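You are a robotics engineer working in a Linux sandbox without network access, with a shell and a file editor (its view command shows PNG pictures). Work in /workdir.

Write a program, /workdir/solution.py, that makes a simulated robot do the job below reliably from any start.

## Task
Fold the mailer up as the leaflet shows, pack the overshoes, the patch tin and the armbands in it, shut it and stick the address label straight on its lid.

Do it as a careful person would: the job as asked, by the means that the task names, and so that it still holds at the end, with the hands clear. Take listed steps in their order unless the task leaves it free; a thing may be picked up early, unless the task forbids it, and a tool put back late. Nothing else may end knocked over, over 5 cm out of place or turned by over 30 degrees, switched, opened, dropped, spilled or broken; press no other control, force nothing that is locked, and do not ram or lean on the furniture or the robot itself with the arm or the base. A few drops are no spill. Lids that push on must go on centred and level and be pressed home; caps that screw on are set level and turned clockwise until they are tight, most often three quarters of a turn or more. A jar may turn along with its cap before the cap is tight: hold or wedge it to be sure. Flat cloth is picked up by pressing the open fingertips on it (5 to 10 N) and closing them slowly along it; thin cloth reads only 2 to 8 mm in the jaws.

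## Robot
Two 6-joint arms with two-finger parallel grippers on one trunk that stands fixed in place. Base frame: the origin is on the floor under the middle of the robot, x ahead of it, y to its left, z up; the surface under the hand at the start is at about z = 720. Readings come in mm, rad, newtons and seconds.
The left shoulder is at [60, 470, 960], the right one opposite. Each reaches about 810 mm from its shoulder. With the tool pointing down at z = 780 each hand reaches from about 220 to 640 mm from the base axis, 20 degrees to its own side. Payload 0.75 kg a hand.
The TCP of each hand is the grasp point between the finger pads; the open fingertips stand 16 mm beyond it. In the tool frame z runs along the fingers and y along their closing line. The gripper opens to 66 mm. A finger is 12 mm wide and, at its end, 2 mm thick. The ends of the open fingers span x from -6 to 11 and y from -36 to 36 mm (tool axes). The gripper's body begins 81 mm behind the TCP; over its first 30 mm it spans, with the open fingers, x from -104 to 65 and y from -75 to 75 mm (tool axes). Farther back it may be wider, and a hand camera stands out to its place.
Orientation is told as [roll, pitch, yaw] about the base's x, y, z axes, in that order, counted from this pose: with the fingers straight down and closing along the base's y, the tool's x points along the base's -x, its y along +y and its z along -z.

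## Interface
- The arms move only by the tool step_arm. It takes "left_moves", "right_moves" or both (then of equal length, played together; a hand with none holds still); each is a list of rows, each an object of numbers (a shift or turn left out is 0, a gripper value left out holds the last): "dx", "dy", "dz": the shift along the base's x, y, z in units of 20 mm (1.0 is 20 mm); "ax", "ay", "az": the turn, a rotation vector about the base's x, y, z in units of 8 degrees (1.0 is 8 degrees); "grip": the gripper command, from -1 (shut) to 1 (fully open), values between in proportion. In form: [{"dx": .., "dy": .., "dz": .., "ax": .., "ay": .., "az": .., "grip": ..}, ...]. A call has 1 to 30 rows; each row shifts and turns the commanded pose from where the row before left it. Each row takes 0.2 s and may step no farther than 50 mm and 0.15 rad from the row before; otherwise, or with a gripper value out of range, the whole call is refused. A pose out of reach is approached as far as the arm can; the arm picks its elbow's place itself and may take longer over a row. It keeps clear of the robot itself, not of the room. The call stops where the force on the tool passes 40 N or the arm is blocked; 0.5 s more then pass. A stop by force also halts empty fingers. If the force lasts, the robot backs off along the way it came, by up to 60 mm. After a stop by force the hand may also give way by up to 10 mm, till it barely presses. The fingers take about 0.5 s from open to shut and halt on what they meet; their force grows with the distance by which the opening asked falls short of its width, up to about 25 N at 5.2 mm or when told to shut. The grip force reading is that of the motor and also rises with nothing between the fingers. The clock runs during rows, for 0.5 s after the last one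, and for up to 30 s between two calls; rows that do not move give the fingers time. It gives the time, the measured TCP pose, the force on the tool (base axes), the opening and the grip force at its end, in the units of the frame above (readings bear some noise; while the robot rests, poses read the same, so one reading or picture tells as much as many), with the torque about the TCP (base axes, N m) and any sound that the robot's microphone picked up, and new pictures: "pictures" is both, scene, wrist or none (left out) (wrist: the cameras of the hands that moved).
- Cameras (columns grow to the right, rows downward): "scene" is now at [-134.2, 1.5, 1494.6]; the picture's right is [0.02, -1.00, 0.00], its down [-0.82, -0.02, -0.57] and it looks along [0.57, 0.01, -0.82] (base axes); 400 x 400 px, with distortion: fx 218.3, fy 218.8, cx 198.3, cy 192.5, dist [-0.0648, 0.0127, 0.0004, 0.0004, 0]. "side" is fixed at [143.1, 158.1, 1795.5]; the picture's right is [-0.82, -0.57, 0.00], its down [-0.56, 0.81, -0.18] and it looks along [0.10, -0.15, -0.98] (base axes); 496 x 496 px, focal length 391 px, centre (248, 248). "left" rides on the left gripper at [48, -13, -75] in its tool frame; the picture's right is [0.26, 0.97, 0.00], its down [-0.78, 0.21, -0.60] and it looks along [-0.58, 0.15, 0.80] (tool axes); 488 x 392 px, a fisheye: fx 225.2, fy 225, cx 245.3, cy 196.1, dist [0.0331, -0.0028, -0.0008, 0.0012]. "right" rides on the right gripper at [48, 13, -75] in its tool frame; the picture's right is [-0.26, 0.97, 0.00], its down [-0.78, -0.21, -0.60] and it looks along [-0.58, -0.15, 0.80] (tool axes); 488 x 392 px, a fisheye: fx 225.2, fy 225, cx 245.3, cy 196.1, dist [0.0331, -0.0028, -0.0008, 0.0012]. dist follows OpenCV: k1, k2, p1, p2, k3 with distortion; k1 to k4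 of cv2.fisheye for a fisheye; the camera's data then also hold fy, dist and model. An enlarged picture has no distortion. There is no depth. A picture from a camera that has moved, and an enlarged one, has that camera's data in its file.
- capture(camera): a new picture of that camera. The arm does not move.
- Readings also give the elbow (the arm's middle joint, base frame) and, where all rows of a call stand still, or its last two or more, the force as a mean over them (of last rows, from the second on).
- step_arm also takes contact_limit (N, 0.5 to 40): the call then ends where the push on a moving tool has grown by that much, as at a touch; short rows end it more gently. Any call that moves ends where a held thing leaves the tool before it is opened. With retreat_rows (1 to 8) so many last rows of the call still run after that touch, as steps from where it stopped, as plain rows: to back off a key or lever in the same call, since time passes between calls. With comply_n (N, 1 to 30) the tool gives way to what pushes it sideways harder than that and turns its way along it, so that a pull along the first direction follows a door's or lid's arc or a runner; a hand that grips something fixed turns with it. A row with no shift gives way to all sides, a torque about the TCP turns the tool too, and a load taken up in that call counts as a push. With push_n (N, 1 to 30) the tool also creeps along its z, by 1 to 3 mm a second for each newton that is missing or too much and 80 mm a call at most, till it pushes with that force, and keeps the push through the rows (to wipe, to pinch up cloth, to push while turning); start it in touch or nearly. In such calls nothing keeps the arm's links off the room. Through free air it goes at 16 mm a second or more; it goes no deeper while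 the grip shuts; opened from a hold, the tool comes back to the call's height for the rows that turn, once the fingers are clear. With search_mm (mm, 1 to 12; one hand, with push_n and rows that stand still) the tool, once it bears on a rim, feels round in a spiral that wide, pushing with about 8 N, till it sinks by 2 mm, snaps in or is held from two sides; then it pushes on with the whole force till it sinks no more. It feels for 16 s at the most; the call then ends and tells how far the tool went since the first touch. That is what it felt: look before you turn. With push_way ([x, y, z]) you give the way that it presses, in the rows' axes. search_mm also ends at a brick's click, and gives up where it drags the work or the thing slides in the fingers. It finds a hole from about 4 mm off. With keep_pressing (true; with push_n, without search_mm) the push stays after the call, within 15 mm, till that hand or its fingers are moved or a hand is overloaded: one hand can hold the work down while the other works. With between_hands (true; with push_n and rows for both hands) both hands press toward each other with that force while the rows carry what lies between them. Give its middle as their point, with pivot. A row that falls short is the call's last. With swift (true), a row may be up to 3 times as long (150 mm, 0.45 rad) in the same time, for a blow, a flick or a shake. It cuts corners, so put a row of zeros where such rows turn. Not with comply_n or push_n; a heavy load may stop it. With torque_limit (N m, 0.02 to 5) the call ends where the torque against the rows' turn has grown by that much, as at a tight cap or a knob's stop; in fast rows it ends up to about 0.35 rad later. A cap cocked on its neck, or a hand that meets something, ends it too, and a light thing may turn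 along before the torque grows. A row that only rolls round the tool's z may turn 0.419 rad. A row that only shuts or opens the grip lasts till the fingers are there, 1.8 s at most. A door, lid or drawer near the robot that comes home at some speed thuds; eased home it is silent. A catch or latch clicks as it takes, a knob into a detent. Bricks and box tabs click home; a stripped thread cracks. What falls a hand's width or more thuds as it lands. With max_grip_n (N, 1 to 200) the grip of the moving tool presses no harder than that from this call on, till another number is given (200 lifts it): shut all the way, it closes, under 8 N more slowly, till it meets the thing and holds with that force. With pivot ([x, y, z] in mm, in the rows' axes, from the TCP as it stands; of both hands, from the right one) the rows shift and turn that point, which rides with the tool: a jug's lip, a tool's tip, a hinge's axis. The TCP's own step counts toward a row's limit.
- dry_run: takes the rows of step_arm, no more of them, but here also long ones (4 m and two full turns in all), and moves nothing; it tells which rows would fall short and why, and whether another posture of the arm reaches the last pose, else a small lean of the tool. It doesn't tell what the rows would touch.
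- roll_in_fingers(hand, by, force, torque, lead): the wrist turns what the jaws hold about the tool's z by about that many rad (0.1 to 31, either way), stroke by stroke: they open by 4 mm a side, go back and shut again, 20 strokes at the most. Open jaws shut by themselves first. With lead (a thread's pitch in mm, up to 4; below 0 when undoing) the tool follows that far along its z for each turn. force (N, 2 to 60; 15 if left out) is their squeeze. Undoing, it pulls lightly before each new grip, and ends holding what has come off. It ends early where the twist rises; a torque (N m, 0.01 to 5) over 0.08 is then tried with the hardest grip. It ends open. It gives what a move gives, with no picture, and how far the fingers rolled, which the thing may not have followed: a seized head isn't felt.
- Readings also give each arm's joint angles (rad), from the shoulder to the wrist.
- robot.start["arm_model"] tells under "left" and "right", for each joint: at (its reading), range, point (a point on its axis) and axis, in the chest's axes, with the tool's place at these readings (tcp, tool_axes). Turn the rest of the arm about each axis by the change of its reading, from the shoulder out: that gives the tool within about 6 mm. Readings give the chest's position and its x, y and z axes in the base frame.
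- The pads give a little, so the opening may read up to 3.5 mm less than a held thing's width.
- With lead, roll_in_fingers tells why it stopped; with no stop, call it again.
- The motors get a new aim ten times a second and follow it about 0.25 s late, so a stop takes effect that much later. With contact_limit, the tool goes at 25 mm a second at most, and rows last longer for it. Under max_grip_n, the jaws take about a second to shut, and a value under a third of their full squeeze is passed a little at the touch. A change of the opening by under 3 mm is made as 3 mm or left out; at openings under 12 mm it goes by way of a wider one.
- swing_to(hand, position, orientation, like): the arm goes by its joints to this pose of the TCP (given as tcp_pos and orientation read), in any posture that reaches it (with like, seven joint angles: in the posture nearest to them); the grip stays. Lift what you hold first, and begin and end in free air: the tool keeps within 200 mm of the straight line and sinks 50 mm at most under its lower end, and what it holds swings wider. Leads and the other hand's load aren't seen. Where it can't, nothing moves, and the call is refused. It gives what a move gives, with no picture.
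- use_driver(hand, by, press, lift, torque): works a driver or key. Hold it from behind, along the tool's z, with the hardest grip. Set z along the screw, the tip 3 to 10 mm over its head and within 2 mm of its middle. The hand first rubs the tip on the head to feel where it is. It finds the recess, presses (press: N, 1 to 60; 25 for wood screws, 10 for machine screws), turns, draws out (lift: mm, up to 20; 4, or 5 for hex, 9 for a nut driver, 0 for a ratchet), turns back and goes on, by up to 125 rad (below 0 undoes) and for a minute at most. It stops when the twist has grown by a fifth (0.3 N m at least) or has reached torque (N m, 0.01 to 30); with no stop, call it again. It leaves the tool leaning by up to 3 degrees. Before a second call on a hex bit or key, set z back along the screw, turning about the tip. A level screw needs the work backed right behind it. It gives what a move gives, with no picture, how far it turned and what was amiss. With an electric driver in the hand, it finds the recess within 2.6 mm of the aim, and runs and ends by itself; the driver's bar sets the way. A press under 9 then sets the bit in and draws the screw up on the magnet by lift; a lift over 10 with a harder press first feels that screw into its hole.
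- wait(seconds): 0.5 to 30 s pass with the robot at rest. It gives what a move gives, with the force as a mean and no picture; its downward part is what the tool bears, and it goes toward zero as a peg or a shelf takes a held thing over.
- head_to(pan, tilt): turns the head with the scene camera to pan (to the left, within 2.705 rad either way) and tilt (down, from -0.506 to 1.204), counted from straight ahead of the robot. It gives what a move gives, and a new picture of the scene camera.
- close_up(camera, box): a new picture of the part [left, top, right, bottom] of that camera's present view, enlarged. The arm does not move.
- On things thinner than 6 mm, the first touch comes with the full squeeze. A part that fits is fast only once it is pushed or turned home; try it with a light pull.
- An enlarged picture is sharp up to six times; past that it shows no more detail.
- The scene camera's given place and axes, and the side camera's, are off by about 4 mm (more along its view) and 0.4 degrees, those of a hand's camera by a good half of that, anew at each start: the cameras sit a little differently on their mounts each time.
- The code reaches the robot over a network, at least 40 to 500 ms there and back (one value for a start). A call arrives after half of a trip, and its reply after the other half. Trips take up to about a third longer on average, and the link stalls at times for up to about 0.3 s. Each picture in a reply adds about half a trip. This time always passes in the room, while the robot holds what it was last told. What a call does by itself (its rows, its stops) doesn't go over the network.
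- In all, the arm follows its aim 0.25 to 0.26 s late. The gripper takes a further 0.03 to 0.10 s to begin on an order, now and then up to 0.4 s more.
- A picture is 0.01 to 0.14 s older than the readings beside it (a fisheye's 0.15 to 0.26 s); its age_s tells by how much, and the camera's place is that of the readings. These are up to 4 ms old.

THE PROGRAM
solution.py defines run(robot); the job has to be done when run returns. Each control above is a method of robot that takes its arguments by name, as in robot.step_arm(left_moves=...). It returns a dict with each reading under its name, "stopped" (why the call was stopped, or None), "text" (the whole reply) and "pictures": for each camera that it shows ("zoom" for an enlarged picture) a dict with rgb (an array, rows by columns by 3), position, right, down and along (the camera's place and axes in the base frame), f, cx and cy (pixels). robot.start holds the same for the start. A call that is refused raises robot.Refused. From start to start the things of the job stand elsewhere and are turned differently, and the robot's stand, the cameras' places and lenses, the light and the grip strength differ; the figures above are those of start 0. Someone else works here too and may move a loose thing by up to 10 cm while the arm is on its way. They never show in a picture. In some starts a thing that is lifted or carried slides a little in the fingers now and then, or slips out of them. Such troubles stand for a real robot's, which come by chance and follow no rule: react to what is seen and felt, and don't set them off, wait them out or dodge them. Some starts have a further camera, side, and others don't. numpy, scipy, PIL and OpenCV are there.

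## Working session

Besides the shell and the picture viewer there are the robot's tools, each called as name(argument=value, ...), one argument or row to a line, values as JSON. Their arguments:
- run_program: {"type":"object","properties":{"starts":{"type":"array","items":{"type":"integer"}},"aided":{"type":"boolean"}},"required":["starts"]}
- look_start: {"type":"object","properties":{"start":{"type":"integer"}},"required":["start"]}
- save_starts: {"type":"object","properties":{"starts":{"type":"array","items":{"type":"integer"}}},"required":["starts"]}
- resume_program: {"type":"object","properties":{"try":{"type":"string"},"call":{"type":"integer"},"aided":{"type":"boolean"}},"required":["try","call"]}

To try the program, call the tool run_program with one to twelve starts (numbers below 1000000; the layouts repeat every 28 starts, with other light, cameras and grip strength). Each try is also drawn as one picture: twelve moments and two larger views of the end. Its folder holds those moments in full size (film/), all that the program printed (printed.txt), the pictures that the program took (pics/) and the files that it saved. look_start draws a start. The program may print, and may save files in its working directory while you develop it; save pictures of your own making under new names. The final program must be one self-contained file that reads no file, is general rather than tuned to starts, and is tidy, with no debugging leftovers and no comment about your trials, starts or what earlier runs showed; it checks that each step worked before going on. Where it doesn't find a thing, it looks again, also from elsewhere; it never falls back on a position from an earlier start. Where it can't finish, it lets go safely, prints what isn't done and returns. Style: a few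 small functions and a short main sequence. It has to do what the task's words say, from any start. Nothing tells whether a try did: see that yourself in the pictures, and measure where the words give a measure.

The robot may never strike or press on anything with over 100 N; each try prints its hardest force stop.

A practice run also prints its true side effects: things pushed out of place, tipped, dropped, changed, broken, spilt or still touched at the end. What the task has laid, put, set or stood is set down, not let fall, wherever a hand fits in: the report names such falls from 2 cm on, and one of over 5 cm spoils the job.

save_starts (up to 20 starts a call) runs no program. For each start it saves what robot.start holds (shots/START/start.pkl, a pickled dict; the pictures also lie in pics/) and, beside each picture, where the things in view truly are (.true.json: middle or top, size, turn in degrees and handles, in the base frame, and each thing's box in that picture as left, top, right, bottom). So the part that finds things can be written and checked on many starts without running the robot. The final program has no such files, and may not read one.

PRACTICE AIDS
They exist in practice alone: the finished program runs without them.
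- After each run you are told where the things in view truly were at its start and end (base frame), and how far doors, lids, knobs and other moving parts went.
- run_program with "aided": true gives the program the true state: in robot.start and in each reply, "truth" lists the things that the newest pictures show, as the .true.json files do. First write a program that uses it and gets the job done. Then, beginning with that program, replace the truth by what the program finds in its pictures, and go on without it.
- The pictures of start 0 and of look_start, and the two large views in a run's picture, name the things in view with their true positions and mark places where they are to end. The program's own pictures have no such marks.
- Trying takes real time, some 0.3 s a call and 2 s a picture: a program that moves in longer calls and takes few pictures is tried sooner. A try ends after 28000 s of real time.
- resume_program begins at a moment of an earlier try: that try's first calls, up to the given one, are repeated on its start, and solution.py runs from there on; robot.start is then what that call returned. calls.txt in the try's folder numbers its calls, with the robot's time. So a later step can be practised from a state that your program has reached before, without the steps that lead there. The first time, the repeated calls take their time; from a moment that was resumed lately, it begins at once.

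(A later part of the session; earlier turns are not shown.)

```bash
cd /workdir && cat old_e_fold_A.py src/dev.py src/exp.py
```

```text
# ---------------------------------------------------------------- folding

FLAT = rim(CUT, 8.0)[0][:, :2]


def lay_straight(rig):
    """Turn the flat blank to face the robot, with room for a finger beside its left end."""
    goal = best_place(rig, vec(305, 0, -90), (-24, 24), np.vstack([FLAT, [(-250, -12), (-250, 12), (-185, 165), (-185, 195)]]))
    drag(rig, goal, {hand: firm_point(rig, hand) for hand in SIDE}, FLAT)


def move_ahead(rig):
    """Slide the mailer away from the robot's deck, so that the hands can get at its front."""
    goal = best_place(rig, vec(368, 0, -90), (0, 6), FLAT[np.abs(FLAT[:, 1]) < 120])
    drag(rig, goal, {hand: (125 * s, 0) for hand, s in SIDE.items()}, FLAT[np.abs(FLAT[:, 1]) < 120])


def raise_back_wall(rig):
    """Pry the lid's left wing up, take it in the jaws and stand the back wall up by it."""
    def left(*args):
        return spot(rig, "left", *args)

    def wing(back, fold, depth=25):
        p, R = on_panel("right wing", {"back": back, "right wing": fold}, 82.3 + depth, 178)
        return left(p, R @ rot_z(np.radians(back / 10)) @ tool(90, 90, 0))

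    rig.grip(left=66)
    rig.swing(left=left((145, 180, 70), (90, 12, 0), -1))
    hold(rig, "right", 30, 180, (70, 33, 70))
    look(rig)
    pry(rig, "left", lambda d, z: (82.3 + d, 180, z), 53.3, (90, 12, 0))
    rig.move(left=[left((135, 180, 45), (90, 25, 0), -1), left((152, 180, 15), (90, 55, 0), -1)])
    look(rig)
    rig.move(left=left((148, 178, 4), (90, 55, 0), -1))
    rig.move(step=8, free=False, left=left((104, 178, 3), (90, 55, 0), -1))
    lift(rig, "right")
    hold(rig, "right", 20, -5, (0, 10, -90))
    look(rig)
    rig.move(step=5, free=False, jaws={"left": 14}, left=wing(0, 44))
    rig.grip(left=0)
    rig.move(step=10, free=False, left=[wing(b, 44 - 0.8 * b) for b in range(10, 81, 10)])
    rig.call("wait", seconds=8)
    rig.move(step=10, free=False, left=[wing(65, -10), wing(50, 0)])
    rig.grip(left=25)
    rig.angles["back"] = 38
    rig.move(left=wing(50, 3, 85))
    leave(rig, "left", 20, 30)
    leave(rig, "right", 20, 80)


def on_wall(rig, wall, angle, u, radius, aim, finger=0):
    """Pose of the left fingertips on the outer face of the front or back wall."""
    v = (54 + radius) * (1 if wall == "back" else -1)
    return spot(rig, "left", on_panel(wall, {wall: angle}, u, v, -5)[0], aim, finger)


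def under(radius, angle, below):
    """Distance from a crease and height of a fingertip that bears a raised panel's edge."""
    return vec(*arc(radius, angle)) - (4 - angle / 8, below)


def lift_front_wall(rig):
    """Pry the left front ear up, take it in the jaws and lift the front wall by it."""
    def at(u, v, z, lean):
        return spot(rig, "left", (u, v, z), (90, lean, 0), -1)

    def ear(front, depth=13):
        p, R = on_panel("right front ear", {"front": front, "right front ear": 54}, 90 + depth, -99)
        return spot(rig, "left", p, R @ rot_z(np.radians(-0.6 * front)) @ tool(90, 90, 0))

    rig.grip(left=66)
    rig.swing(left=at(147, -80, 80, 12))
    hold(rig, "right", 20, -80, (90, 25, 0))
    look(rig)
    pry(rig, "left", lambda d, z: (90 + d, -80, z), 49.3, (90, 12, 0), upto=48, force=6)
    rep(rig,'pried','left',-1)
    rig.move(left=[at(140, -80, 48, 22), at(152, -85, 20, 40)])
    look(rig)
    rig.move(left=at(146, -90, 5, 40))
    rig.move(step=8, free=False, left=at(106, -99, 4, 38))
    lift(rig, "right")
    hold(rig, "right", -8, -5, (100, 33, -100), 14)
    look(rig)
    rig.move(step=5, free=False, jaws={"left": 14}, left=ear(0))
    rig.grip(left=0)
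    rep(rig,'pinched','left')
    rig.move(step=6, free=False, left=[ear(a) for a in (12, 24, 36, 48)])
    rig.call("wait", seconds=4)
    rep(rig,'lifted','left')
    rig.grip(left=25)
    rig.angles.update({"front": 22, "left front ear": 25})
    rig.move(left=ear(35, 80))
    look(rig)


def raise_front_wall(rig):
    """Get a finger under the lifted front wall and push it upright."""
    def edge(d, z, opening=None):
        return spot(rig, "left", (42, -54 - d, z), (85, 18, -90), -1, opening)

    rig.grip(left=62)
    rig.swing(left=edge(68, 90))
    rig.move(left=[edge(70, 35), edge(68, 9)])
    rig.move(step=6, free=False, jaws={"left": 40}, left=[edge(*under(63, a, 14), 66 - a / 4) for a in (25, 40, 55, 70, 85, 100)])
    rig.call("wait", seconds=4)
    rep(rig,'up','left',-1)
    rig.move(left=[edge(20, 50), edge(50, 50), edge(50, 90)])
    rig.angles["front"] = 52
    look(rig)


def take_front_wall(rig):
    """Straddle the front wall and shut the jaws, so that they stand it upright and hold the mailer by it."""
    def at(v, z, opening):
        return spot(rig, "right", (30, v, z), (90, 14, -90), 1, opening)

    rig.grip(right=66)
    rig.swing(right=at(-40, 110, 66))
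    rig.move(right=[at(-40, 60, 66), at(-42, 12, 66)])
    rig.move(step=5, free=False, right=pressing(at(-44, 4, 66), 4))
    rig.move(step=3, free=False, jaws={"right": 12}, right=pressing(at(-49, 4, 12), 4))
    rep(rig,'up','right',1)
    rig.grip(right=0)
    rig.move(step=5, free=False, right=pressing(at(-52.5, 4, 3), 10))
    rig.angles["front"] = 90
    rep(rig,'taken','right')


def set_crease(rig, wall, way, last):
    """Push a wall far over and keep it there, so that it will stand upright by itself."""
    arm = rig.arms["left"]
    rig.move(step=10, free=False, left=way)
    rep(rig, 'over', 'left')
    lead = vec(0, 0, -8)
    for _ in range(8):
        rig.move(step=5, free=False, left=shifted(last, lead))
        rig.call("wait", seconds=0.8)
        off = last[0] - arm.pose()[0]
        lead = np.clip(lead + np.clip([0.5, 0.5, 1.5] * off, -7, 7), [-12, -12, -30], [12, 12, 0])
        note(where(rig,'left'),lead)
    rep(rig, 'held', 'left')
    rig.move(step=8, free=False, left=shifted(arm.pose(), vec(0, 0, 15)))
    rig.move(step=15, free=False, left=way[-3::-1])
    rig.angles[wall] = 86


def crease_back_wall(rig):
    def way():
        return [on_wall(rig, "back", *w) for w in (
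            (50, 66, 122, (102, 55, 130)), (75, 66, 115, (113, 52, 143)), (90, 64, 110, (120, 49, 147)), (105, 62, 100, (123, 47, 147)),
            (120, 60, 86, (121, 40, 150)), (133, 58, 70, (119, 37, 153)), (143, 56, 58, (118, 31, 156)))]

    outside = on_wall(rig, "back", 28, 165, 135, (90, 64, 90))
    rig.grip(left=0)
    rig.swing(left=shifted(outside, vec(0, 0, 40)))
    hold(rig, "right", 0, -25, (0, 15, -100))
    look(rig)
    rig.move(step=10, left=[outside, on_wall(rig, "back", 28, 66, 135, (90, 64, 90))])
    rig.move(step=10, free=False, left=way()[:4])
    rig.call("wait", seconds=2)
    rig.move(step=15, left=way()[2::-1])
    lift(rig, "right", 25)
    hold(rig, "right", 160, -16, (30, 40, 75), 14)
    look(rig)
    set_crease(rig, "back", way(), on_wall(rig, "back", 149, 55, 57, (110, 29, 155)))
    leave(rig, "left", 120)
    leave(rig, "right", 20, 80)


# the fingertips' way round an ear: the wall's and the ear's angle, their place on the ear, and their aim
EAR_WAYS = {
    "back": ((84, -36, 44, 38, (104, 34, 95)), (85, 0, 44, 38, (80, 30, 82)), (86, 35, 43, 34, (75, 29, 88)), (85, 70, 42, 30, (70, 37, 79)),
             (80, 105, 41, 28, (69, 48, 62)), (72, 135, 40, 28, (67, 56, 63)), (67, 158, 40, 28, (67, 59, 60))),
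    "front": tuple((tilt, angle, 41, height, (100, 9, 180)) for tilt, angle, height in (
        (84, -36, 38), (85, 0, 34), (86, 35, 30), (85, 70, 28), (80, 105, 28), (72, 135, 28), (67, 158, 28)))}


def on_ear(rig, hand, wall, tilt, angle, radius, height, aim):
    """Pose of the fingertips on the outer face of an ear."""
    name, v = f"right {wall} ear", (54 + height) * (1 if wall == "back" else -1)
    return spot(rig, hand, on_panel(name, {wall: tilt, name: angle}, 90 + radius, v, -6)[0], aim)


def fold_ear(rig, hand, wall):
    """Swing an ear round its crease and keep it there for a while."""
    way = [on_ear(rig, hand, wall, *w) for w in EAR_WAYS[wall]]
    over = [on_ear(rig, hand, wall, tilt, angle, 50, 62, aim) for tilt, angle, _, _, aim in EAR_WAYS[wall][2::-1]]
    rig.swing(**{hand: shifted(over[0], vec(0, 0, 50))})
    rig.move(step=15, **{hand: over + way[:1]})
    rig.move(step=8, free=False, **{hand: way[1:]})
    rig.call("wait", seconds=6)
    rep(rig,wall+' ear',hand)
    rig.move(step=12, **{hand: way[-2:1:-1] + [shifted(over[0], vec(0, 0, 50))]})
    rig.angles[f"{hand} {wall} ear"] = 90
    look(rig)


def brace(rig, hand):
    """Press the base down with a hand that also keeps the front and back wall from tipping inward."""
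    way = [spot(rig, hand, point, (90, 25, -90)) for point in ((60, -52, 140), (32, -40, 55), (25, -27, 20), (25, -15, 12), (25, -15, 5))]
    rig.grip(**{hand: 0})
    rig.swing(**{hand: way[0]})
    rig.move(step=12, **{hand: way[1:3]})
    rig.move(step=4, jaws={hand: 30}, **{hand: way[3]})
    rig.move(step=6, free=False, **{hand: pressing(way[4], 12)})
    return way


def set_walls_upright(rig):
    back = [on_wall(rig, "back", a, u, 108, (112, 60, 121)) for a, u in ((52, 170), (52, 63), (93, 63))]
    front = [on_wall(rig, "front", a, u, 48, (100, 35, 91)) for a, u in ((45, 130), (45, 72), (92, 72))]
    for way in (front, back):
        leave(rig, "left", 20, 30)
        rig.swing(left=shifted(way[0], vec(0, 0, 50)))
        rig.move(step=10, free=False, left=way + way[1::-1])
    rig.angles.update(back=90, front=90)
    look(rig)


def fold_ears(rig):
    for hand in ("right", "left"):
        way = brace(rig, OTHER[hand])
        look(rig)
        rig.grip(**{hand: 0})
        for wall in EAR_WAYS:
            fold_ear(rig, hand, wall)
        leave(rig, hand, 20, 30)
        rig.move(step=10, jaws={OTHER[hand]: 0}, **{OTHER[hand]: way[3]})
        rig.move(**{OTHER[hand]: way[2::-1]})
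        leave(rig, OTHER[hand])
# ---------------------------------------------------------------- development harness
import pickle, time, traceback, os, copy
np.set_printoptions(precision=1, suppress=True, linewidth=200)
LOG = []; NOTE = []
def note(*a):
    NOTE.append(f"[{BASE + len(LOG)}] " + " ".join(str(x) for x in a))
BASE = 0
class Recorder:
    def __init__(s, robot):
        s._r = robot; s.start = robot.start; s.Refused = robot.Refused
    def __getattr__(s, name):
        def f(**kw):
            t = time.time(); r = getattr(s._r, name)(**kw)
            LOG.append((name, kw, r, time.time() - t))
            extra = [l for l in r['text'].split('\n') if not l.startswith(('left_', 'right_', 'time', 'chest', 'head', 'left joints', 'right joints', 'taken', 'truth')) and 'of its own' not in l]
            if extra or r['stopped']: note('  TEXT', extra, r['stopped'])
            return r
        return f
def dev_save():
    pickle.dump(LOG, open('log.pkl', 'wb')); open('notes.txt', 'w').write('\n'.join(NOTE) + '\n')
def checkpoint(rig, name):
    r = rig.robot; rig.robot = None
    pickle.dump((BASE + len(LOG), rig.__dict__ | {'arms': {h: a.__dict__ for h, a in rig.arms.items()}}), open(f'cp_{name}.pkl', 'wb')); rig.robot = r
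    note('CHECKPOINT', name); print('cp', name, BASE + len(LOG))
def restore(robot, run, name):
    global BASE
    BASE, d = pickle.load(open(f'/workdir/runs/{run}/cp_{name}.pkl', 'rb'))
    rig = Rig.__new__(Rig); rig.__dict__.update(d); rig.robot = robot
    for h, a in d['arms'].items():
        arm = Arm.__new__(Arm); arm.bent = np.zeros(6); arm.__dict__.update(a); rig.arms[h] = arm
    return rig
def dbg(rig, point, half=130, cam='side', tag=''):
    """debug picture; also notes the truth"""
    if cam == 'side':
        pic = rig.side; u, v = project(pic, point); w = max(42, pic['f'] * half / ((point - pic['position']) @ pic['along']))
        u, v = np.clip([u, v], w, 496 - w)
        r = rig.call('close_up', camera='side', box=[int(u - w), int(v - w), int(u + w), int(v + w)])
    else:
        scene_zoom(rig, point, half); r = LOG[-1][2]
    note(tag, truth_line(r))
    return r
def truth_line(r):
    T = r.get('truth') or []
    sh = lambda n: ''.join(w[0].upper() if w in ('left', 'right') else w[:2] for w in n.split()[1:])
    return ' '.join([f"{sh(t['name'])}={t['now']:.0f}" for t in T if 'now' in t and abs(t['now']) > 0.6] + [f"{t['name']}@{t['centre']},{t['yaw']},{t.get('tilt')}" for t in T if t['name'] == 'mailer'])
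def true_state(rig, tag=None, half=150):
    """box pose (calibrated frame) and hinge angles from the truth of a side zoom"""
    r = dbg(rig, vec(*rig.blank[:2], 760), half, tag=tag or '')
    T = {t['name']: t for t in r['truth']}
    piv = {'mailer': (0, 0), 'mailer front wall': (0, -54), 'mailer back wall': (0, 54), 'mailer left outer wall': (-93.3, 0), 'mailer right outer wall': (93.3, 0)}
    have = [n for n in piv if n in T]
    if 'mailer' in T:
        m = T['mailer']
        f = lambda x: np.r_[np.concatenate([(rot_z(np.radians(x[2]))[:2, :2] @ piv[n] + x[:2] - np.array(T[n].get('pivot', T[n]['centre'])[:2])) for n in have]), x[2] - m['yaw']]
        x = least_squares(f, np.r_[m['centre'][:2], m['yaw']]).x
        if not hasattr(rig, 'true_off'): rig.true_off = rig.blank - x; note('true_off', rig.true_off)
        rig.blank = x + rig.true_off
    rig.true_things = getattr(rig, 'true_things', {}) | {t[0]: t for t in true_things(r['truth'])}
    rig.true = getattr(rig, 'true', {}) | {TRUE_NAMES[n[7:]]: t['now'] for n, t in T.items() if 'now' in t}
    return rig.true
TRUE_NAMES = {'front wall': 'front', 'back wall': 'back', 'lid': 'lid', 'tuck flap': 'flap'}
for _h in SIDE:
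    for _a, _b in (('front ear',) * 2, ('back ear',) * 2, ('lid wing', 'wing'), ('outer wall', 'outer'), ('wall top', 'top'), ('inner wall', 'inner')):
        TRUE_NAMES[f'{_h} {_a}'] = f'{_h} {_b}'
PARTS = {'rail': ((-26, -75, -127), (19, 75, -95)), 'd405': ((-112, -23, -152), (-58, 23, -100)), 'mount': ((-58, -15, -166), (-24, 15, -116)),
         'fish': ((33, -24, -104), (61, 24, -80)), 'stalk': ((16, -21, -126), (56, 21, -101)), 'motor': ((-32, -37, -186), (24, 37, -127)), 'wrist': ((-38, -36, -250), (30, 36, -186))}
def _surf(lo, hi, d=12):
    g = np.stack(np.meshgrid(*[np.linspace(a, b, max(2, int((b - a) / d) + 1)) for a, b in zip(lo, hi)], indexing='ij'), -1).reshape(-1, 3)
    return g[((g == lo) | (g == hi)).any(1)]
PART_PTS = {k: _surf(*v) for k, v in PARTS.items()}
def finger_pts(gap, s):
    out = []
    for d in list(np.arange(0, 71, 3.5)) + [82, 95]:
        e = min(d, 68)
        for x in np.linspace(-4.85 - .36 * e, 4.85 + .2 * e, 4):
            for y in (min(.1 * d, 7), 2.5 + .42 * e): out.append((x, s * (gap / 2 + y), -d))
    return np.array(out)
def box_dist(P, lo, hi):
    q = np.abs(P - (np.array(lo) + hi) / 2) - (np.array(hi) - lo) / 2
    return np.linalg.norm(np.maximum(q, 0), axis=-1) + np.minimum(q.max(-1), 0)
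def poly_dist(P, poly):
    A = np.array(poly, float); B = np.roll(A, -1, 0); d = B - A
    w = P[:, None, :2] - A; t = np.clip((w * d).sum(-1) / (d * d).sum(-1), 0, 1)
    e = np.linalg.norm(w - t[..., None] * d, axis=-1).min(1)
    cross = ((A[:, 1] > P[:, None, 1]) != (B[:, 1] > P[:, None, 1])) & (P[:, None, 0] < A[:, 0] + w[..., 1] * d[:, 0] / (d[:, 1] + 1e-9))
    return np.hypot(np.where(cross.sum(1) % 2, 0, e), np.maximum(np.abs(P[:, 2]) - 1.5, 0))
def clearances(poses, gaps, qs=None, panels=None, things=(), fingers=False, only=None, far=30):
    """poses: hand -> fingertip pose. Returns sorted list of (distance, what)"""
    out = []; W = {}
    for h, (p, R) in poses.items():
        W[h] = {k: v @ R.T + p for k, v in PART_PTS.items()}
        W[h]['finger'] = np.vstack([finger_pts(gaps[h], s) for s in (1, -1)]) @ R.T + p
        if qs and qs.get(h) is not None:
            pts = chain(h, qs[h])[2]; d = unit(pts[3] - pts[2]); a = unit(np.cross(d, [0, 0, 1])); b = np.cross(d, a)
            W[h]['fore'] = np.array([pts[2] + t * (pts[3] - pts[2]) + 36 * (i * a + j * b) for t in np.linspace(0, 1, 16) for i, j in ((1, 0), (-1, 0), (0, 1), (0, -1), (.8, .8), (-.8, .8), (.8, -.8), (-.8, -.8))])
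    pc = {n: (p + R @ vec(*np.mean(PANELS[n][3], 0), 0), np.linalg.norm(np.array(PANELS[n][3]) - np.mean(PANELS[n][3], 0), axis=1).max()) for n, (p, R) in (panels or {}).items()}
    for h in (only or poses):
        for k, P in W[h].items():
            m = P.mean(0); rad = np.linalg.norm(P - m, axis=1).max() + far
            if k != 'finger': out.append((P[:, 2].min() - TABLE, f'{h} {k}-table'))
            if m[0] - rad < 182 and m[2] - rad < 835: out.append((box_dist(P, (-400, -700, 773), (182, 700, 835)).min(), f'{h} {k}-deck'))
            if m[0] + rad > 575: out.append((np.maximum((575 - P[:, 0]) * .875 + (P[:, 2] - 720) * .485, P[:, 2] - 995).min(), f'{h} {k}-leaflet'))
            for n, c, size, yaw in things:
                if P[:, 2].min() < c[2] + size[2] / 2 + far and np.linalg.norm(m - c) < rad + np.linalg.norm(size) / 2:
                    out.append((box_dist((P - c) @ rot_z(np.radians(yaw)), -np.array(size) / 2, np.array(size) / 2).min(), f'{h} {k}-{n}'))
            if panels and (fingers or k != 'finger'):
                for n, (p, R) in panels.items():
                    if np.linalg.norm(m - pc[n][0]) < rad + pc[n][1]:
                        L = (P - p) @ R; L = L[np.abs(L[:, 2]) < far + 2]
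                        if len(L): out.append((poly_dist(L, PANELS[n][3]).min(), f'{h} {k}-{n}'))
            for o, (p, R) in poses.items():
                if o != h and np.linalg.norm(m - p + 125 * R[:, 2]) < rad + 135:
                    L = (P - p) @ R
                    for k2, (lo, hi) in PARTS.items(): out.append((box_dist(L, lo, hi).min(), f'{h} {k}-{o} {k2}'))
    if len(poses) == 2 and np.linalg.norm(poses['left'][0] - poses['right'][0]) < 200:
        out.append((np.linalg.norm(W['left']['finger'][::3, None] - W['right']['finger'][None, ::3], axis=-1).min(), 'finger-finger'))
    return sorted(out)
def true_things(T):
    out = []
    for t in T:
        if t['name'] in ('overshoes', 'patch tin', 'armbands', 'small order board', 'label feeder'): out.append((t['name'], np.array(t['centre']), t['size'], t['yaw']))
    return out
FINGERS = True
def caller():
    import sys
    f = sys._getframe(2); st = []; sw = f.f_code.co_name == 'swing'
    while f:
        if f.f_code.co_name not in ('_checked', 'move', 'swing', 'run', '<module>', 'settle', 'one', 'f') and 'sol' in f.f_code.co_filename: st.append(f'{f.f_code.co_name}:{f.f_lineno}')
        f = f.f_back
    return '<'.join(st[:2]) + (' swing' if sw else '')
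_play = Rig.play
def _checked(self, full, jaws={}):
    worst = {}; who = caller(); paths = {h: [q for q, _ in P] for h, P in full.items()}
    n = len(next(iter(paths.values())))
    for k in sorted(set(list(range(0, n, 2)) + [n - 1])):
        qs = {h: paths[h][k] if h in paths else a.q for h, a in self.arms.items()}
        for d, w in clearances({h: a.pose(qs[h]) for h, a in self.arms.items()}, {h: a.opening + (jaws.get(h, a.opening) - a.opening) * k / n for h, a in self.arms.items()}, qs, panels=panel_poses(place_of(*self.blank), self.angles) if hasattr(self,'angles') and self.blank is not None else None, things=list(getattr(self, 'true_things', {}).values()), only=list(paths), far=8, fingers=who.endswith('swing'))[:3]:
            if d < 6 and not ('finger-' in w and w.split('-')[1] in ('overshoes', 'patch tin', 'armbands', 'small order board')): worst[w] = min(worst.get(w, 99), round(d))
    for h, P in paths.items():
        m = min(abs(q[4]) for q in P)
        if m < 0.15: worst[h + ' q5'] = round(float(m), 2)
    if worst: note('  CLEAR', who, {k.replace('right','R').replace('left','L'): v for k, v in worst.items()})
    return _play(self, full, jaws)
if globals().get('CHECK', True): Rig.play = _checked
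def where(rig, hand, finger=0):
    a = rig.arms[hand]; p, R = a.pose(); at, B = place_of(*rig.blank)
    return B.T @ (p + R[:, 1] * SIDE[hand] * finger * a.gap / 2 - at) * [SIDE[hand], 1, 1]
def rep(rig, tag, hand=None, finger=0, half=230):
    if hand: note(tag, where(rig, hand, finger), rig.arms[hand].force, round(rig.arms[hand].gap, 1))
    return true_state(rig, '     ' if hand else tag, half)
def look(rig, tag='look'):
    rig.angles = true_state(rig, tag, 260)
def find_obstacles(rig):
    rig.obstacles = {n: (c[0], c[1], yaw, size[0], size[1]) for n, c, size, yaw in rig.true_things.values() if n in ('small order board', 'label feeder')}

_joints = Arm.joints
def _joints2(self, pose, near=None):
    q = _joints(self, pose, near); e = np.degrees(apart(self.pose(q), pose)[1])
    if e > 6: note('  CLEAR', caller(), {self.hand[0].upper() + ' leant': -round(e)})
    return q
Arm.joints = _joints2
def run(robot):
    robot=Recorder(robot); rig=restore(robot,'062_start9','pressed'); hand='left'
    try:
        rig.move(right=spot(rig,'right',(20,20,140),(92,66,182)))
        rig.work(left=rig.arms['left'].pose()); rig.grip(left=50); lift(rig,'left',90); leave(rig,'left'); look(rig); checkpoint(rig,'locked')
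        for aim in ((90,66,180),(90,66,90)):
            def at(u,z): return spot(rig,'right',(u,0,z),aim)
            rig.swing(right=at(-70,100)); out=[]
            for u in (-92,-98,-105,-112,-120,-130,-140):
                rig.move(step=8,right=at(u,80)); rig.work(step=3,right=[pressing(at(u,70),1),pressing(at(u,64),4)])
                R=rig.arms['right'].pose()[1]
                out.append(f"{where(rig,'right')[[0,2]]}")
                rig.move(step=8,right=at(u,80))
            note(aim,np.degrees(np.arccos(-R[2,2])),*out); rig.move(right=at(-70,100)); look(rig)
    except Exception: print(traceback.format_exc()[-400:])
    finally: dev_save()
```

```bash
cd /workdir && cat tools/plan.py tools/fake.py; cat /tmp/p3.py; cat tools/last.sh tools/mk.sh
```

```text
import sys, itertools, re
IGNORE=[]
CHECK=False
import glob
for f in sorted(glob.glob('/workdir/src/[a-d]_*.py'))+['/workdir/src/dev.py']: exec(open(f).read())
from scipy.spatial import cKDTree
def bpose(box, hand, point, aim, finger=0, gap=0):
    s=SIDE[hand]; at,B=place_of(*box)
    R=rot_z(np.radians(box[2]+90))@(aim if np.ndim(aim)==2 and s==1 else np.diag([1,-1,1])@aim@np.diag([1,-1,1]) if np.ndim(aim)==2 else tool(s*aim[0],aim[1],s*aim[2]))
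    return at+B@(vec(*point)*[s,1,1])-R@vec(0,s*finger*gap/2,0),R
def slabs(box,feeder=232,goods=245):
    at,B=place_of(*box)
    return [('FEEDER',at+B@vec(feeder+150,120,37.5),[300,330,75],box[2]),('GOODS',at+B@vec(-goods-150,60,13),[300,500,26],box[2])]
def ik(hand,pose,near=None):
    q=joints_for(hand,pose[0]-pose[1]@TIP,pose[1],near)
    if q is None: return None,-1
    w=pose[0]-pose[1]@(TIP+[0,0,HAND])-vec(60,-470*SIDE[hand],960)
    return q,min(604-np.linalg.norm(w),5+100*np.min(np.minimum(q-LIMITS[0],LIMITS[1]-q)[[0,1,3,4,5]]))
def frame(box,angles,things=None,show=3,tag='',**hands):
    poses={h:bpose(box,h,*a) for h,a in hands.items()}; gaps={h:(a[3] if len(a)>3 else 0) for h,a in hands.items()}
    iks={h:ik(h,p) for h,p in poses.items()}
    c=clearances(poses,gaps,{h:v[0] for h,v in iks.items()},panel_poses(place_of(*box),angles),slabs(box) if things is None else things)
    if show: print(tag,{h[0]:round(v[1]) for h,v in iks.items()},[(round(d),w.replace('right','R').replace('left','L')) for d,w in c[:show]])
    return min(c[0][0],min(v[1] for v in iks.values()))
def panel_cloud(box,angles,d=7):
    out=[]
    for n,(p,R) in panel_poses(place_of(*box),angles).items():
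        poly=np.array(PANELS[n][3],float); g=np.stack(np.meshgrid(np.arange(poly[:,0].min(),poly[:,0].max(),d),np.arange(poly[:,1].min(),poly[:,1].max(),d),[0]),-1).reshape(-1,3)
        g=np.vstack([g[poly_dist(g,poly)==0],rim(poly,3.0)[0]]); out.append(g@R.T+p)
    return np.vstack(out)
BODY=np.vstack([_surf(*v,d=20) for v in PARTS.values()])
def search(boxes,hand,frames,aims,top=6,other=None,slab={},fingerw=True):
    """frames: list of (angles, point, finger, gap); one aim for all"""
    pre=[]
    for box in boxes:
        for angles,point,finger,gap in frames:
            cloud=panel_cloud(box,angles)
            if other:
                p,R=bpose(box,'left' if hand=='right' else 'right',*other); cloud=np.vstack([cloud,np.vstack(list(PART_PTS.values())+[finger_pts(0,1),finger_pts(0,-1)])@R.T+p])
            F=np.vstack([finger_pts(gap,s) for s in (1,-1)]); F=F[F[:,2]<-20][::2]
            pre.append((box,cKDTree(cloud),point,finger,gap,F,slabs(box,**slab)))
    res=[]; cut=-99
    for aim in aims:
        worst=(99,'')
        for k,(box,tree,point,finger,gap,F,things) in enumerate(pre):
            p,R=bpose(box,hand,point,aim,finger,gap); m=ik(hand,(p,R))[1]
            if m<5: worst=(-99,'ik'); break
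            P=BODY@R.T+p
            c=[(m,'ik'),(P[:,2].min()-TABLE,'table'),(box_dist(P,(-400,-700,773),(182,700,835)).min(),'deck')]+[(box_dist((P-c)@rot_z(np.radians(y)),-np.array(sz)/2,np.array(sz)/2).min(),n) for n,c,sz,y in things]
            if min(c)[0]>cut:
                L=(tree.data-p)@R; c.append((min(box_dist(L,lo,hi).min() for lo,hi in PARTS.values())-1.5,'panel'))
                if fingerw: c.append(((tree.query(F@R.T+p)[0].min()-3)*4+2,'finger'))
            worst=min(worst,(min(c)[0],min(c)[1]+str(k)))
            if worst[0]<cut: break
        if worst[0]>cut:
            res.append((round(worst[0],1),aim,worst[1])); res.sort(key=lambda r:-r[0]); res=res[:top]
            if len(res)==top: cut=res[-1][0]
    return res
def aims(towards=range(-30,200,15),leans=range(0,76,10),yaws=range(-180,180,15)):
    return [(t,l,y) for l in leans for t in (towards if l else [0]) for y in yaws]
def on_panel(name,angles,u,v,w=0):
    P=panel_poses((vec(0,0,0),np.eye(3)),angles)[name]; B=rot_z(-np.pi/2); return P[0]+P[1]@vec(u,v,w),B@P[1]@B.T
def pr(tag,res): print(tag,[(float(a),b,c) for a,b,c in res])

def show(tag,boxes,angles,**hands):
    """angles are for the true left/right names"""
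    out=[]
    for box in boxes:
        poses={h:bpose(box,h,*a) for h,a in hands.items()}; gaps={h:(a[3] if len(a)>3 else 0) for h,a in hands.items()}
        iks={h:ik(h,x) for h,x in poses.items()}
        c=clearances(poses,gaps,{h:v[0] for h,v in iks.items()},panel_poses(place_of(*box),angles),slabs(box))
        out.append(' '.join(f"{h[0]}{v[1]:.0f}"+('' if v[0] is None else '('+','.join(f'{x:.1f}' for x in v[0][3:])+')') for h,v in iks.items())+f" {c[0][0]:.0f} "+c[0][1].replace('right','R').replace('left','L'))
    print(tag,' | '.join(out))
def score(boxes,hand,fr,aim,things,other=None):
    angles,point,finger,gap=fr; worst=(99,'')
    for box in boxes:
        p,R=bpose(box,hand,point,aim,finger,gap); q,m=ik(hand,(p,R))
        poses={hand:(p,R)}; gaps={hand:gap}
        if other:
            o='left' if hand=='right' else 'right'; poses[o]=bpose(box,o,*other); gaps[o]=0
        c=clearances(poses,gaps,{hand:q},panel_poses(place_of(*box),angles),things(box),only=[hand],far=20)
        c=[x for x in c if not ('finger-' in x[1] and 'finger-finger' not in x[1] and 'deck' not in x[1] and 'FEEDER' not in x[1] and 'GOODS' not in x[1])]
        worst=min(worst,c[0],(m,'ik'))
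    return worst
def chain_search(boxes,hand,frames,aim,things=slabs,other=None,cap=15,pen=0.06):
    """greedy: each frame's aim is refined from the one before"""
    out=[]
    for fr in frames:
        start=np.array(aim,float); f=lambda a: min(cap,score(boxes,hand,fr,tuple(a),things,other)[0])-pen*np.linalg.norm((a-start)*[.7,1,.7])
        best=start.copy(); fb=f(best)
        for st in (12,6,3):
            for _ in range(6):
                cands=[best+st*np.array(d)*[1.3,.6,1.3] for d in itertools.product((-1,0,1),repeat=3) if 0<sum(map(abs,d))<3]
                v=[f(c) for c in cands]; k=int(np.argmax(v))
                if v[k]<=fb+.05: break
                best,fb=cands[k],v[k]
        aim=tuple(int(round(x)) for x in best); sc=score(boxes,hand,fr,aim,things,other); print('  ',np.round(fr[1]),aim,round(sc[0],1),sc[1]); out.append(aim)
    return out
def opt_path(boxes,hand,mk,way,things=slabs,other=None,cap=14,iters=500,free=None,seed=0):
    """way: list of (params..., aim); mk(*params) -> frame. Random local search on the aims."""
    rng=np.random.default_rng(seed); P=np.array([w[:-1] for w in way],float); A=np.array([w[-1] for w in way],float); n=len(way)
    def seg(A,k):
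        worst=(99,''); tot=0
        R0,R1=tool(*A[k]),tool(*A[k+1])
        for t in ((0,.33,.67,1) if k==n-2 else (0,.33,.67)):
            R=turn(t*turn_of(R1@R0.T))@R0; o=other(*(P[k]+t*(P[k+1]-P[k]))) if callable(other) else other
            sc=score(boxes,hand,mk(*(P[k]+t*(P[k+1]-P[k]))),R,things,o); worst=min(worst,sc); tot+=max(0,cap-sc[0])**2
        return tot+np.degrees(np.linalg.norm(turn_of(R1@R0.T)))**2*0.02,worst
    S=[seg(A,k) for k in range(n-1)]
    for it in range(iters):
        k=rng.integers(n); m=min(n,k+rng.integers(1,3)); B=A.copy(); B[k:m]+=np.round(rng.normal(size=3)*[9,4,12]*rng.choice([.4,1,1.6]))
        if free and not all(free(j,B[j]) for j in range(k,m)): continue
        ks=range(max(0,k-1),min(n-1,m)); new={j:seg(B,j) for j in ks}
        if sum(v[0] for v in new.values())<sum(S[j][0] for j in ks):
            A=B
            for j in ks: S[j]=new[j]
    print(', '.join(str(tuple(w[:-1])+(tuple(int(x) for x in a),)) for w,a in zip(way,A)))
    print([(round(float(s[1][0])),s[1][1].replace('right ','').replace('left ','L')) for s in S])
def best_aim(boxes,hand,frames,cands,things=slabs,top=6,fingers=True):
    """frames: (angles, point, finger, gap, other) ; other=(point,aim,finger,gap) or None"""
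    res=[]; cut=-99; o='left' if hand=='right' else 'right'
    for aim in cands:
        worst=(99,'')
        for box in boxes:
            for k,(angles,point,finger,gap,other) in enumerate(frames):
                p,R=bpose(box,hand,point,aim,finger,gap); q,m=ik(hand,(p,R))
                if m<max(3,cut): worst=(-99,'ik'); break
                poses={hand:(p,R)}; gaps={hand:gap}
                if other: poses[o]=bpose(box,o,*other); gaps[o]=other[3] if len(other)>3 else 0
                c=clearances(poses,gaps,{hand:q},panel_poses(place_of(*box),angles),things(box),far=25,only=None if other else [hand])
                c=[x for x in c if hand in x[1].split('-')[0] or '-'+hand+' ' in x[1] and x[1].split(' ')[-1] in PARTS or x[1]=='finger-finger']
                worst=min(worst,(c[0][0],c[0][1].replace('right ','').replace('left ','L')+str(k)),(m,'ik'))
                if worst[0]<cut: break
            if worst[0]<cut or worst[0]==-99: break
        if worst[0]>cut:
            res.append((round(worst[0],1),aim,worst[1])); res.sort(key=lambda r:-r[0]); res=res[:top]
            if len(res)==top: cut=res[-1][0]
    return res
def joint_score(boxes,frames,things=slabs):
    """frames: (angles, {hand:(point,aim,finger,gap)})"""
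    worst=(99,'')
    for box in boxes:
        for k,(angles,hands) in enumerate(frames):
            poses={h:bpose(box,h,*a) for h,a in hands.items()}; gaps={h:(a[3] if len(a)>3 else 0) for h,a in hands.items()}
            iks={h:ik(h,x) for h,x in poses.items()}
            c=clearances(poses,gaps,{h:v[0] for h,v in iks.items()},panel_poses(place_of(*box),angles),things(box),far=25)
            c=[x for x in c if not any(re.search(p,x[1]) for p in IGNORE)] or [(30,'far')]
            worst=min(worst,(round(float(c[0][0]),1),c[0][1].replace('right','R').replace('left','L')+str(k)),(round(float(min(v[1] for v in iks.values())),1),'ik'+str(k)))
    return worst
def climb(f,x,steps,iters=150,seed=0,lo=None,hi=None):
    rng=np.random.default_rng(seed); x=np.array(x,float); best=f(x)
    for it in range(iters):
        y=np.round(x+rng.normal(size=len(x))*steps*(rng.random(len(x))<.5)*rng.choice([.4,1,2]))
        if lo is not None: y=np.clip(y,lo,hi)
        v=f(y)
        if v[0]>best[0]: x,best=y,v
    print([int(k) for k in x],best); return x
def tune(boxes,mk,way,steps,lo,hi,iters=400,cap=18,seed=0,things=slabs,smooth=0.01):
    """way: rows (fixed..., free...) with the last three an aim; steps/lo/hi for every column (0 = fixed). mk(row_without_aim, R) -> frames"""
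    rng=np.random.default_rng(seed); A=np.array(way,float); n=len(A); steps=np.array(steps,float)
    def seg(A,k):
        R0,R1=tool(*A[k,-3:]),tool(*A[k+1,-3:]); w=turn_of(R1@R0.T); worst=(99,''); tot=0
        for t in ((0,.5,1) if k==n-2 else (0,.5)):
            sc=joint_score(boxes,mk(*(A[k,:-3]+t*(A[k+1,:-3]-A[k,:-3])),turn(t*w)@R0),things); worst=min(worst,sc); tot+=max(0,cap-sc[0])**2
        return tot+smooth*(np.degrees(np.linalg.norm(w))**2+((A[k,:-3]-A[k+1,:-3])[steps[:-3]>0]**2).sum()),worst
    S=[seg(A,k) for k in range(n-1)]
    for it in range(iters):
        c=np.array([s[0] for s in S])+1; k=min(n-1,rng.choice(n-1,p=c/c.sum())+rng.integers(2)); a,b=max(0,k-rng.integers(2)*rng.integers(3)),min(n,k+1+rng.integers(2)*rng.integers(3))
        B=A.copy(); B[a:b]+=np.round(rng.normal(size=len(steps))*steps*rng.choice([.4,1,2])*(rng.random(len(steps))<.7)); B=np.where(steps>0,np.clip(B,lo,hi),A)
        ks=range(max(0,a-1),min(n-1,b)); new={j:seg(B,j) for j in ks}
        if sum(v[0] for v in new.values())<sum(S[j][0] for j in ks):
            A=B
            for j in ks: S[j]=new[j]
    print(', '.join(str(tuple(int(x) for x in r[:-3])+(tuple(int(x) for x in r[-3:]),)) for r in A)); print([(round(s[1][0]),s[1][1]) for s in S])
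def outward(hand, point): return (point - vec(60, -470 * SIDE[hand], 0)) * [1, 1, 0]
"""offline check of the moves: python3 tools/fake.py 'code using rig' layouts..."""
import sys,pickle,subprocess,collections,multiprocessing
subprocess.run('sh /workdir/tools/mk.sh',shell=True,cwd='/workdir')
src=open('/workdir/solution.py').read(); exec(compile(src,'/workdir/solution.py','exec'))
sys.path.insert(0,'/workdir/tools'); from layouts import things as lay_things, rect
def _play(self,paths,jaws={}):
    for h,P in paths.items():
        arm=self.arms[h]; arm.q=arm.aim=P[-1][0]; p,R=arm.pose()
        if p[2]<TABLE+3:
            q=arm.solve(vec(p[0],p[1],TABLE+3),R,arm.q)
            if q is not None: arm.q=q
        self.rows+=len(P)/len(paths)
    for h,mm in jaws.items(): self.arms[h].opening=self.arms[h].gap=mm
Arm.learn=lambda s:None
def _call(s,name,**k):
    for a in s.arms.values(): a.gap=a.opening
    s.rows+=k.get('seconds',0)*5+4
Rig.call=_call
def look(rig,*a,**k): pass
def rep(*a,**k): pass
def checkpoint(*a): pass
def one(arg):
    code,s=arg; NOTE.clear()
    class R: start=pickle.load(open(f'/workdir/shots/{s}/start.pkl','rb'))
    rig=Rig(R); T,o=lay_things(s); rig.true_things=o; rig.angles={}; rig.rows=0; rig.T=T
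    rig.blank=vec(*T['mailer']['centre'][:2],T['mailer']['yaw'])
    for h,a in rig.arms.items(): a.q=a.aim=a.joints(REST[h]); a.goal=REST[h]
    try: exec(code,globals(),{'rig':rig,'s':s})
    except Trouble as e: note('  CLEAR',caller_of(e),{'TROUBLE '+str(e)[:30]:-99})
    return s,list(NOTE),rig.rows/5
def caller_of(e): return '>'.join(f'{f.name}:{f.lineno}' for f in [f for f in traceback.extract_tb(e.__traceback__) if f.name not in('move','swing','joints','<dictcomp>','<module>','one')][-2:])
if __name__=='__main__':
    L=[int(x) for x in sys.argv[2:]] or [0,3,9,12,20,27]
    with multiprocessing.Pool() as P: res=P.map(one,[(sys.argv[1],s) for s in L])
    W=collections.defaultdict(lambda:collections.defaultdict(list))
    for s,notes,t in res:
        for n in notes:
            if 'CLEAR' in n:
                head,d=n.split('CLEAR ')[1].split(' {',1)
                for k,v in eval('{'+d).items(): W[head][k].append((v,s))
    for head,d in W.items(): print(head,'; '.join(f"{k} {min(v)[0]}@{min(v)[1]}x{len({s for _,s in v})}" for k,v in d.items()))
    print('time',round(max(t for _,_,t in res)))
exec(open('/workdir/tools/plan.py').read())
boxes=[(385,-40,-90),(385,60,-90)]
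base={'back':88,'left back ear':88,'right back ear':88,'left inner':85,'right inner':85}
IGNORE[:]=['finger-(base|front$|table)']
def f(x):
    u,l0,l1,side,hu,hv,ht,hl,hy=x; fr=[]
    for a,r,op,l in ((0,70,60,l0),(30,62,60,l0),(60,56,46,(l0+l1)/2),(90,48,24,l1)):
        d,z=arc(r,a,2)
        fr.append((base|{'front':a},{'right':((u,-54-d,z),tool(0,l,0)@DOWN@tool(90,side,-90),-1,op),'left':((-u+hu,hv,4),(ht,hl,hy),0,0)}))
    s=joint_score(boxes,fr,lambda b:[]); return (min(s[0],14)-0.05*abs(hu)-0.05*abs(hv+15)+0.1*min(l0,12),)+s
for hy in (0,-90,90,180):
    climb(f,[25,10,5,14,0,-8,90,35,hy],np.array([6,3,3,4,4,5,8,5,12]),250,lo=[18,0,0,0,-10,-25,30,0,-180],hi=[70,14,14,30,10,5,150,55,180])
cd /workdir; d=runs/$(ls runs|tail -1); echo $d; cat $d/notes.txt | grep -v "${1:-zzzz}" | cut -c1-220 | sed 's/mailer@//' | awk '{ if ($0 ~ /^\[[0-9]+\]       /) { sub(/^\[[0-9]+\] +/," | "); printf "%s", $0 } else printf "\n%s", $0 } END {print ""}'
cd /workdir; cat src/[a-z]_*.py src/dev.py src/exp.py > solution.py; python3 -c "import ast;ast.parse(open('solution.py').read())"
```

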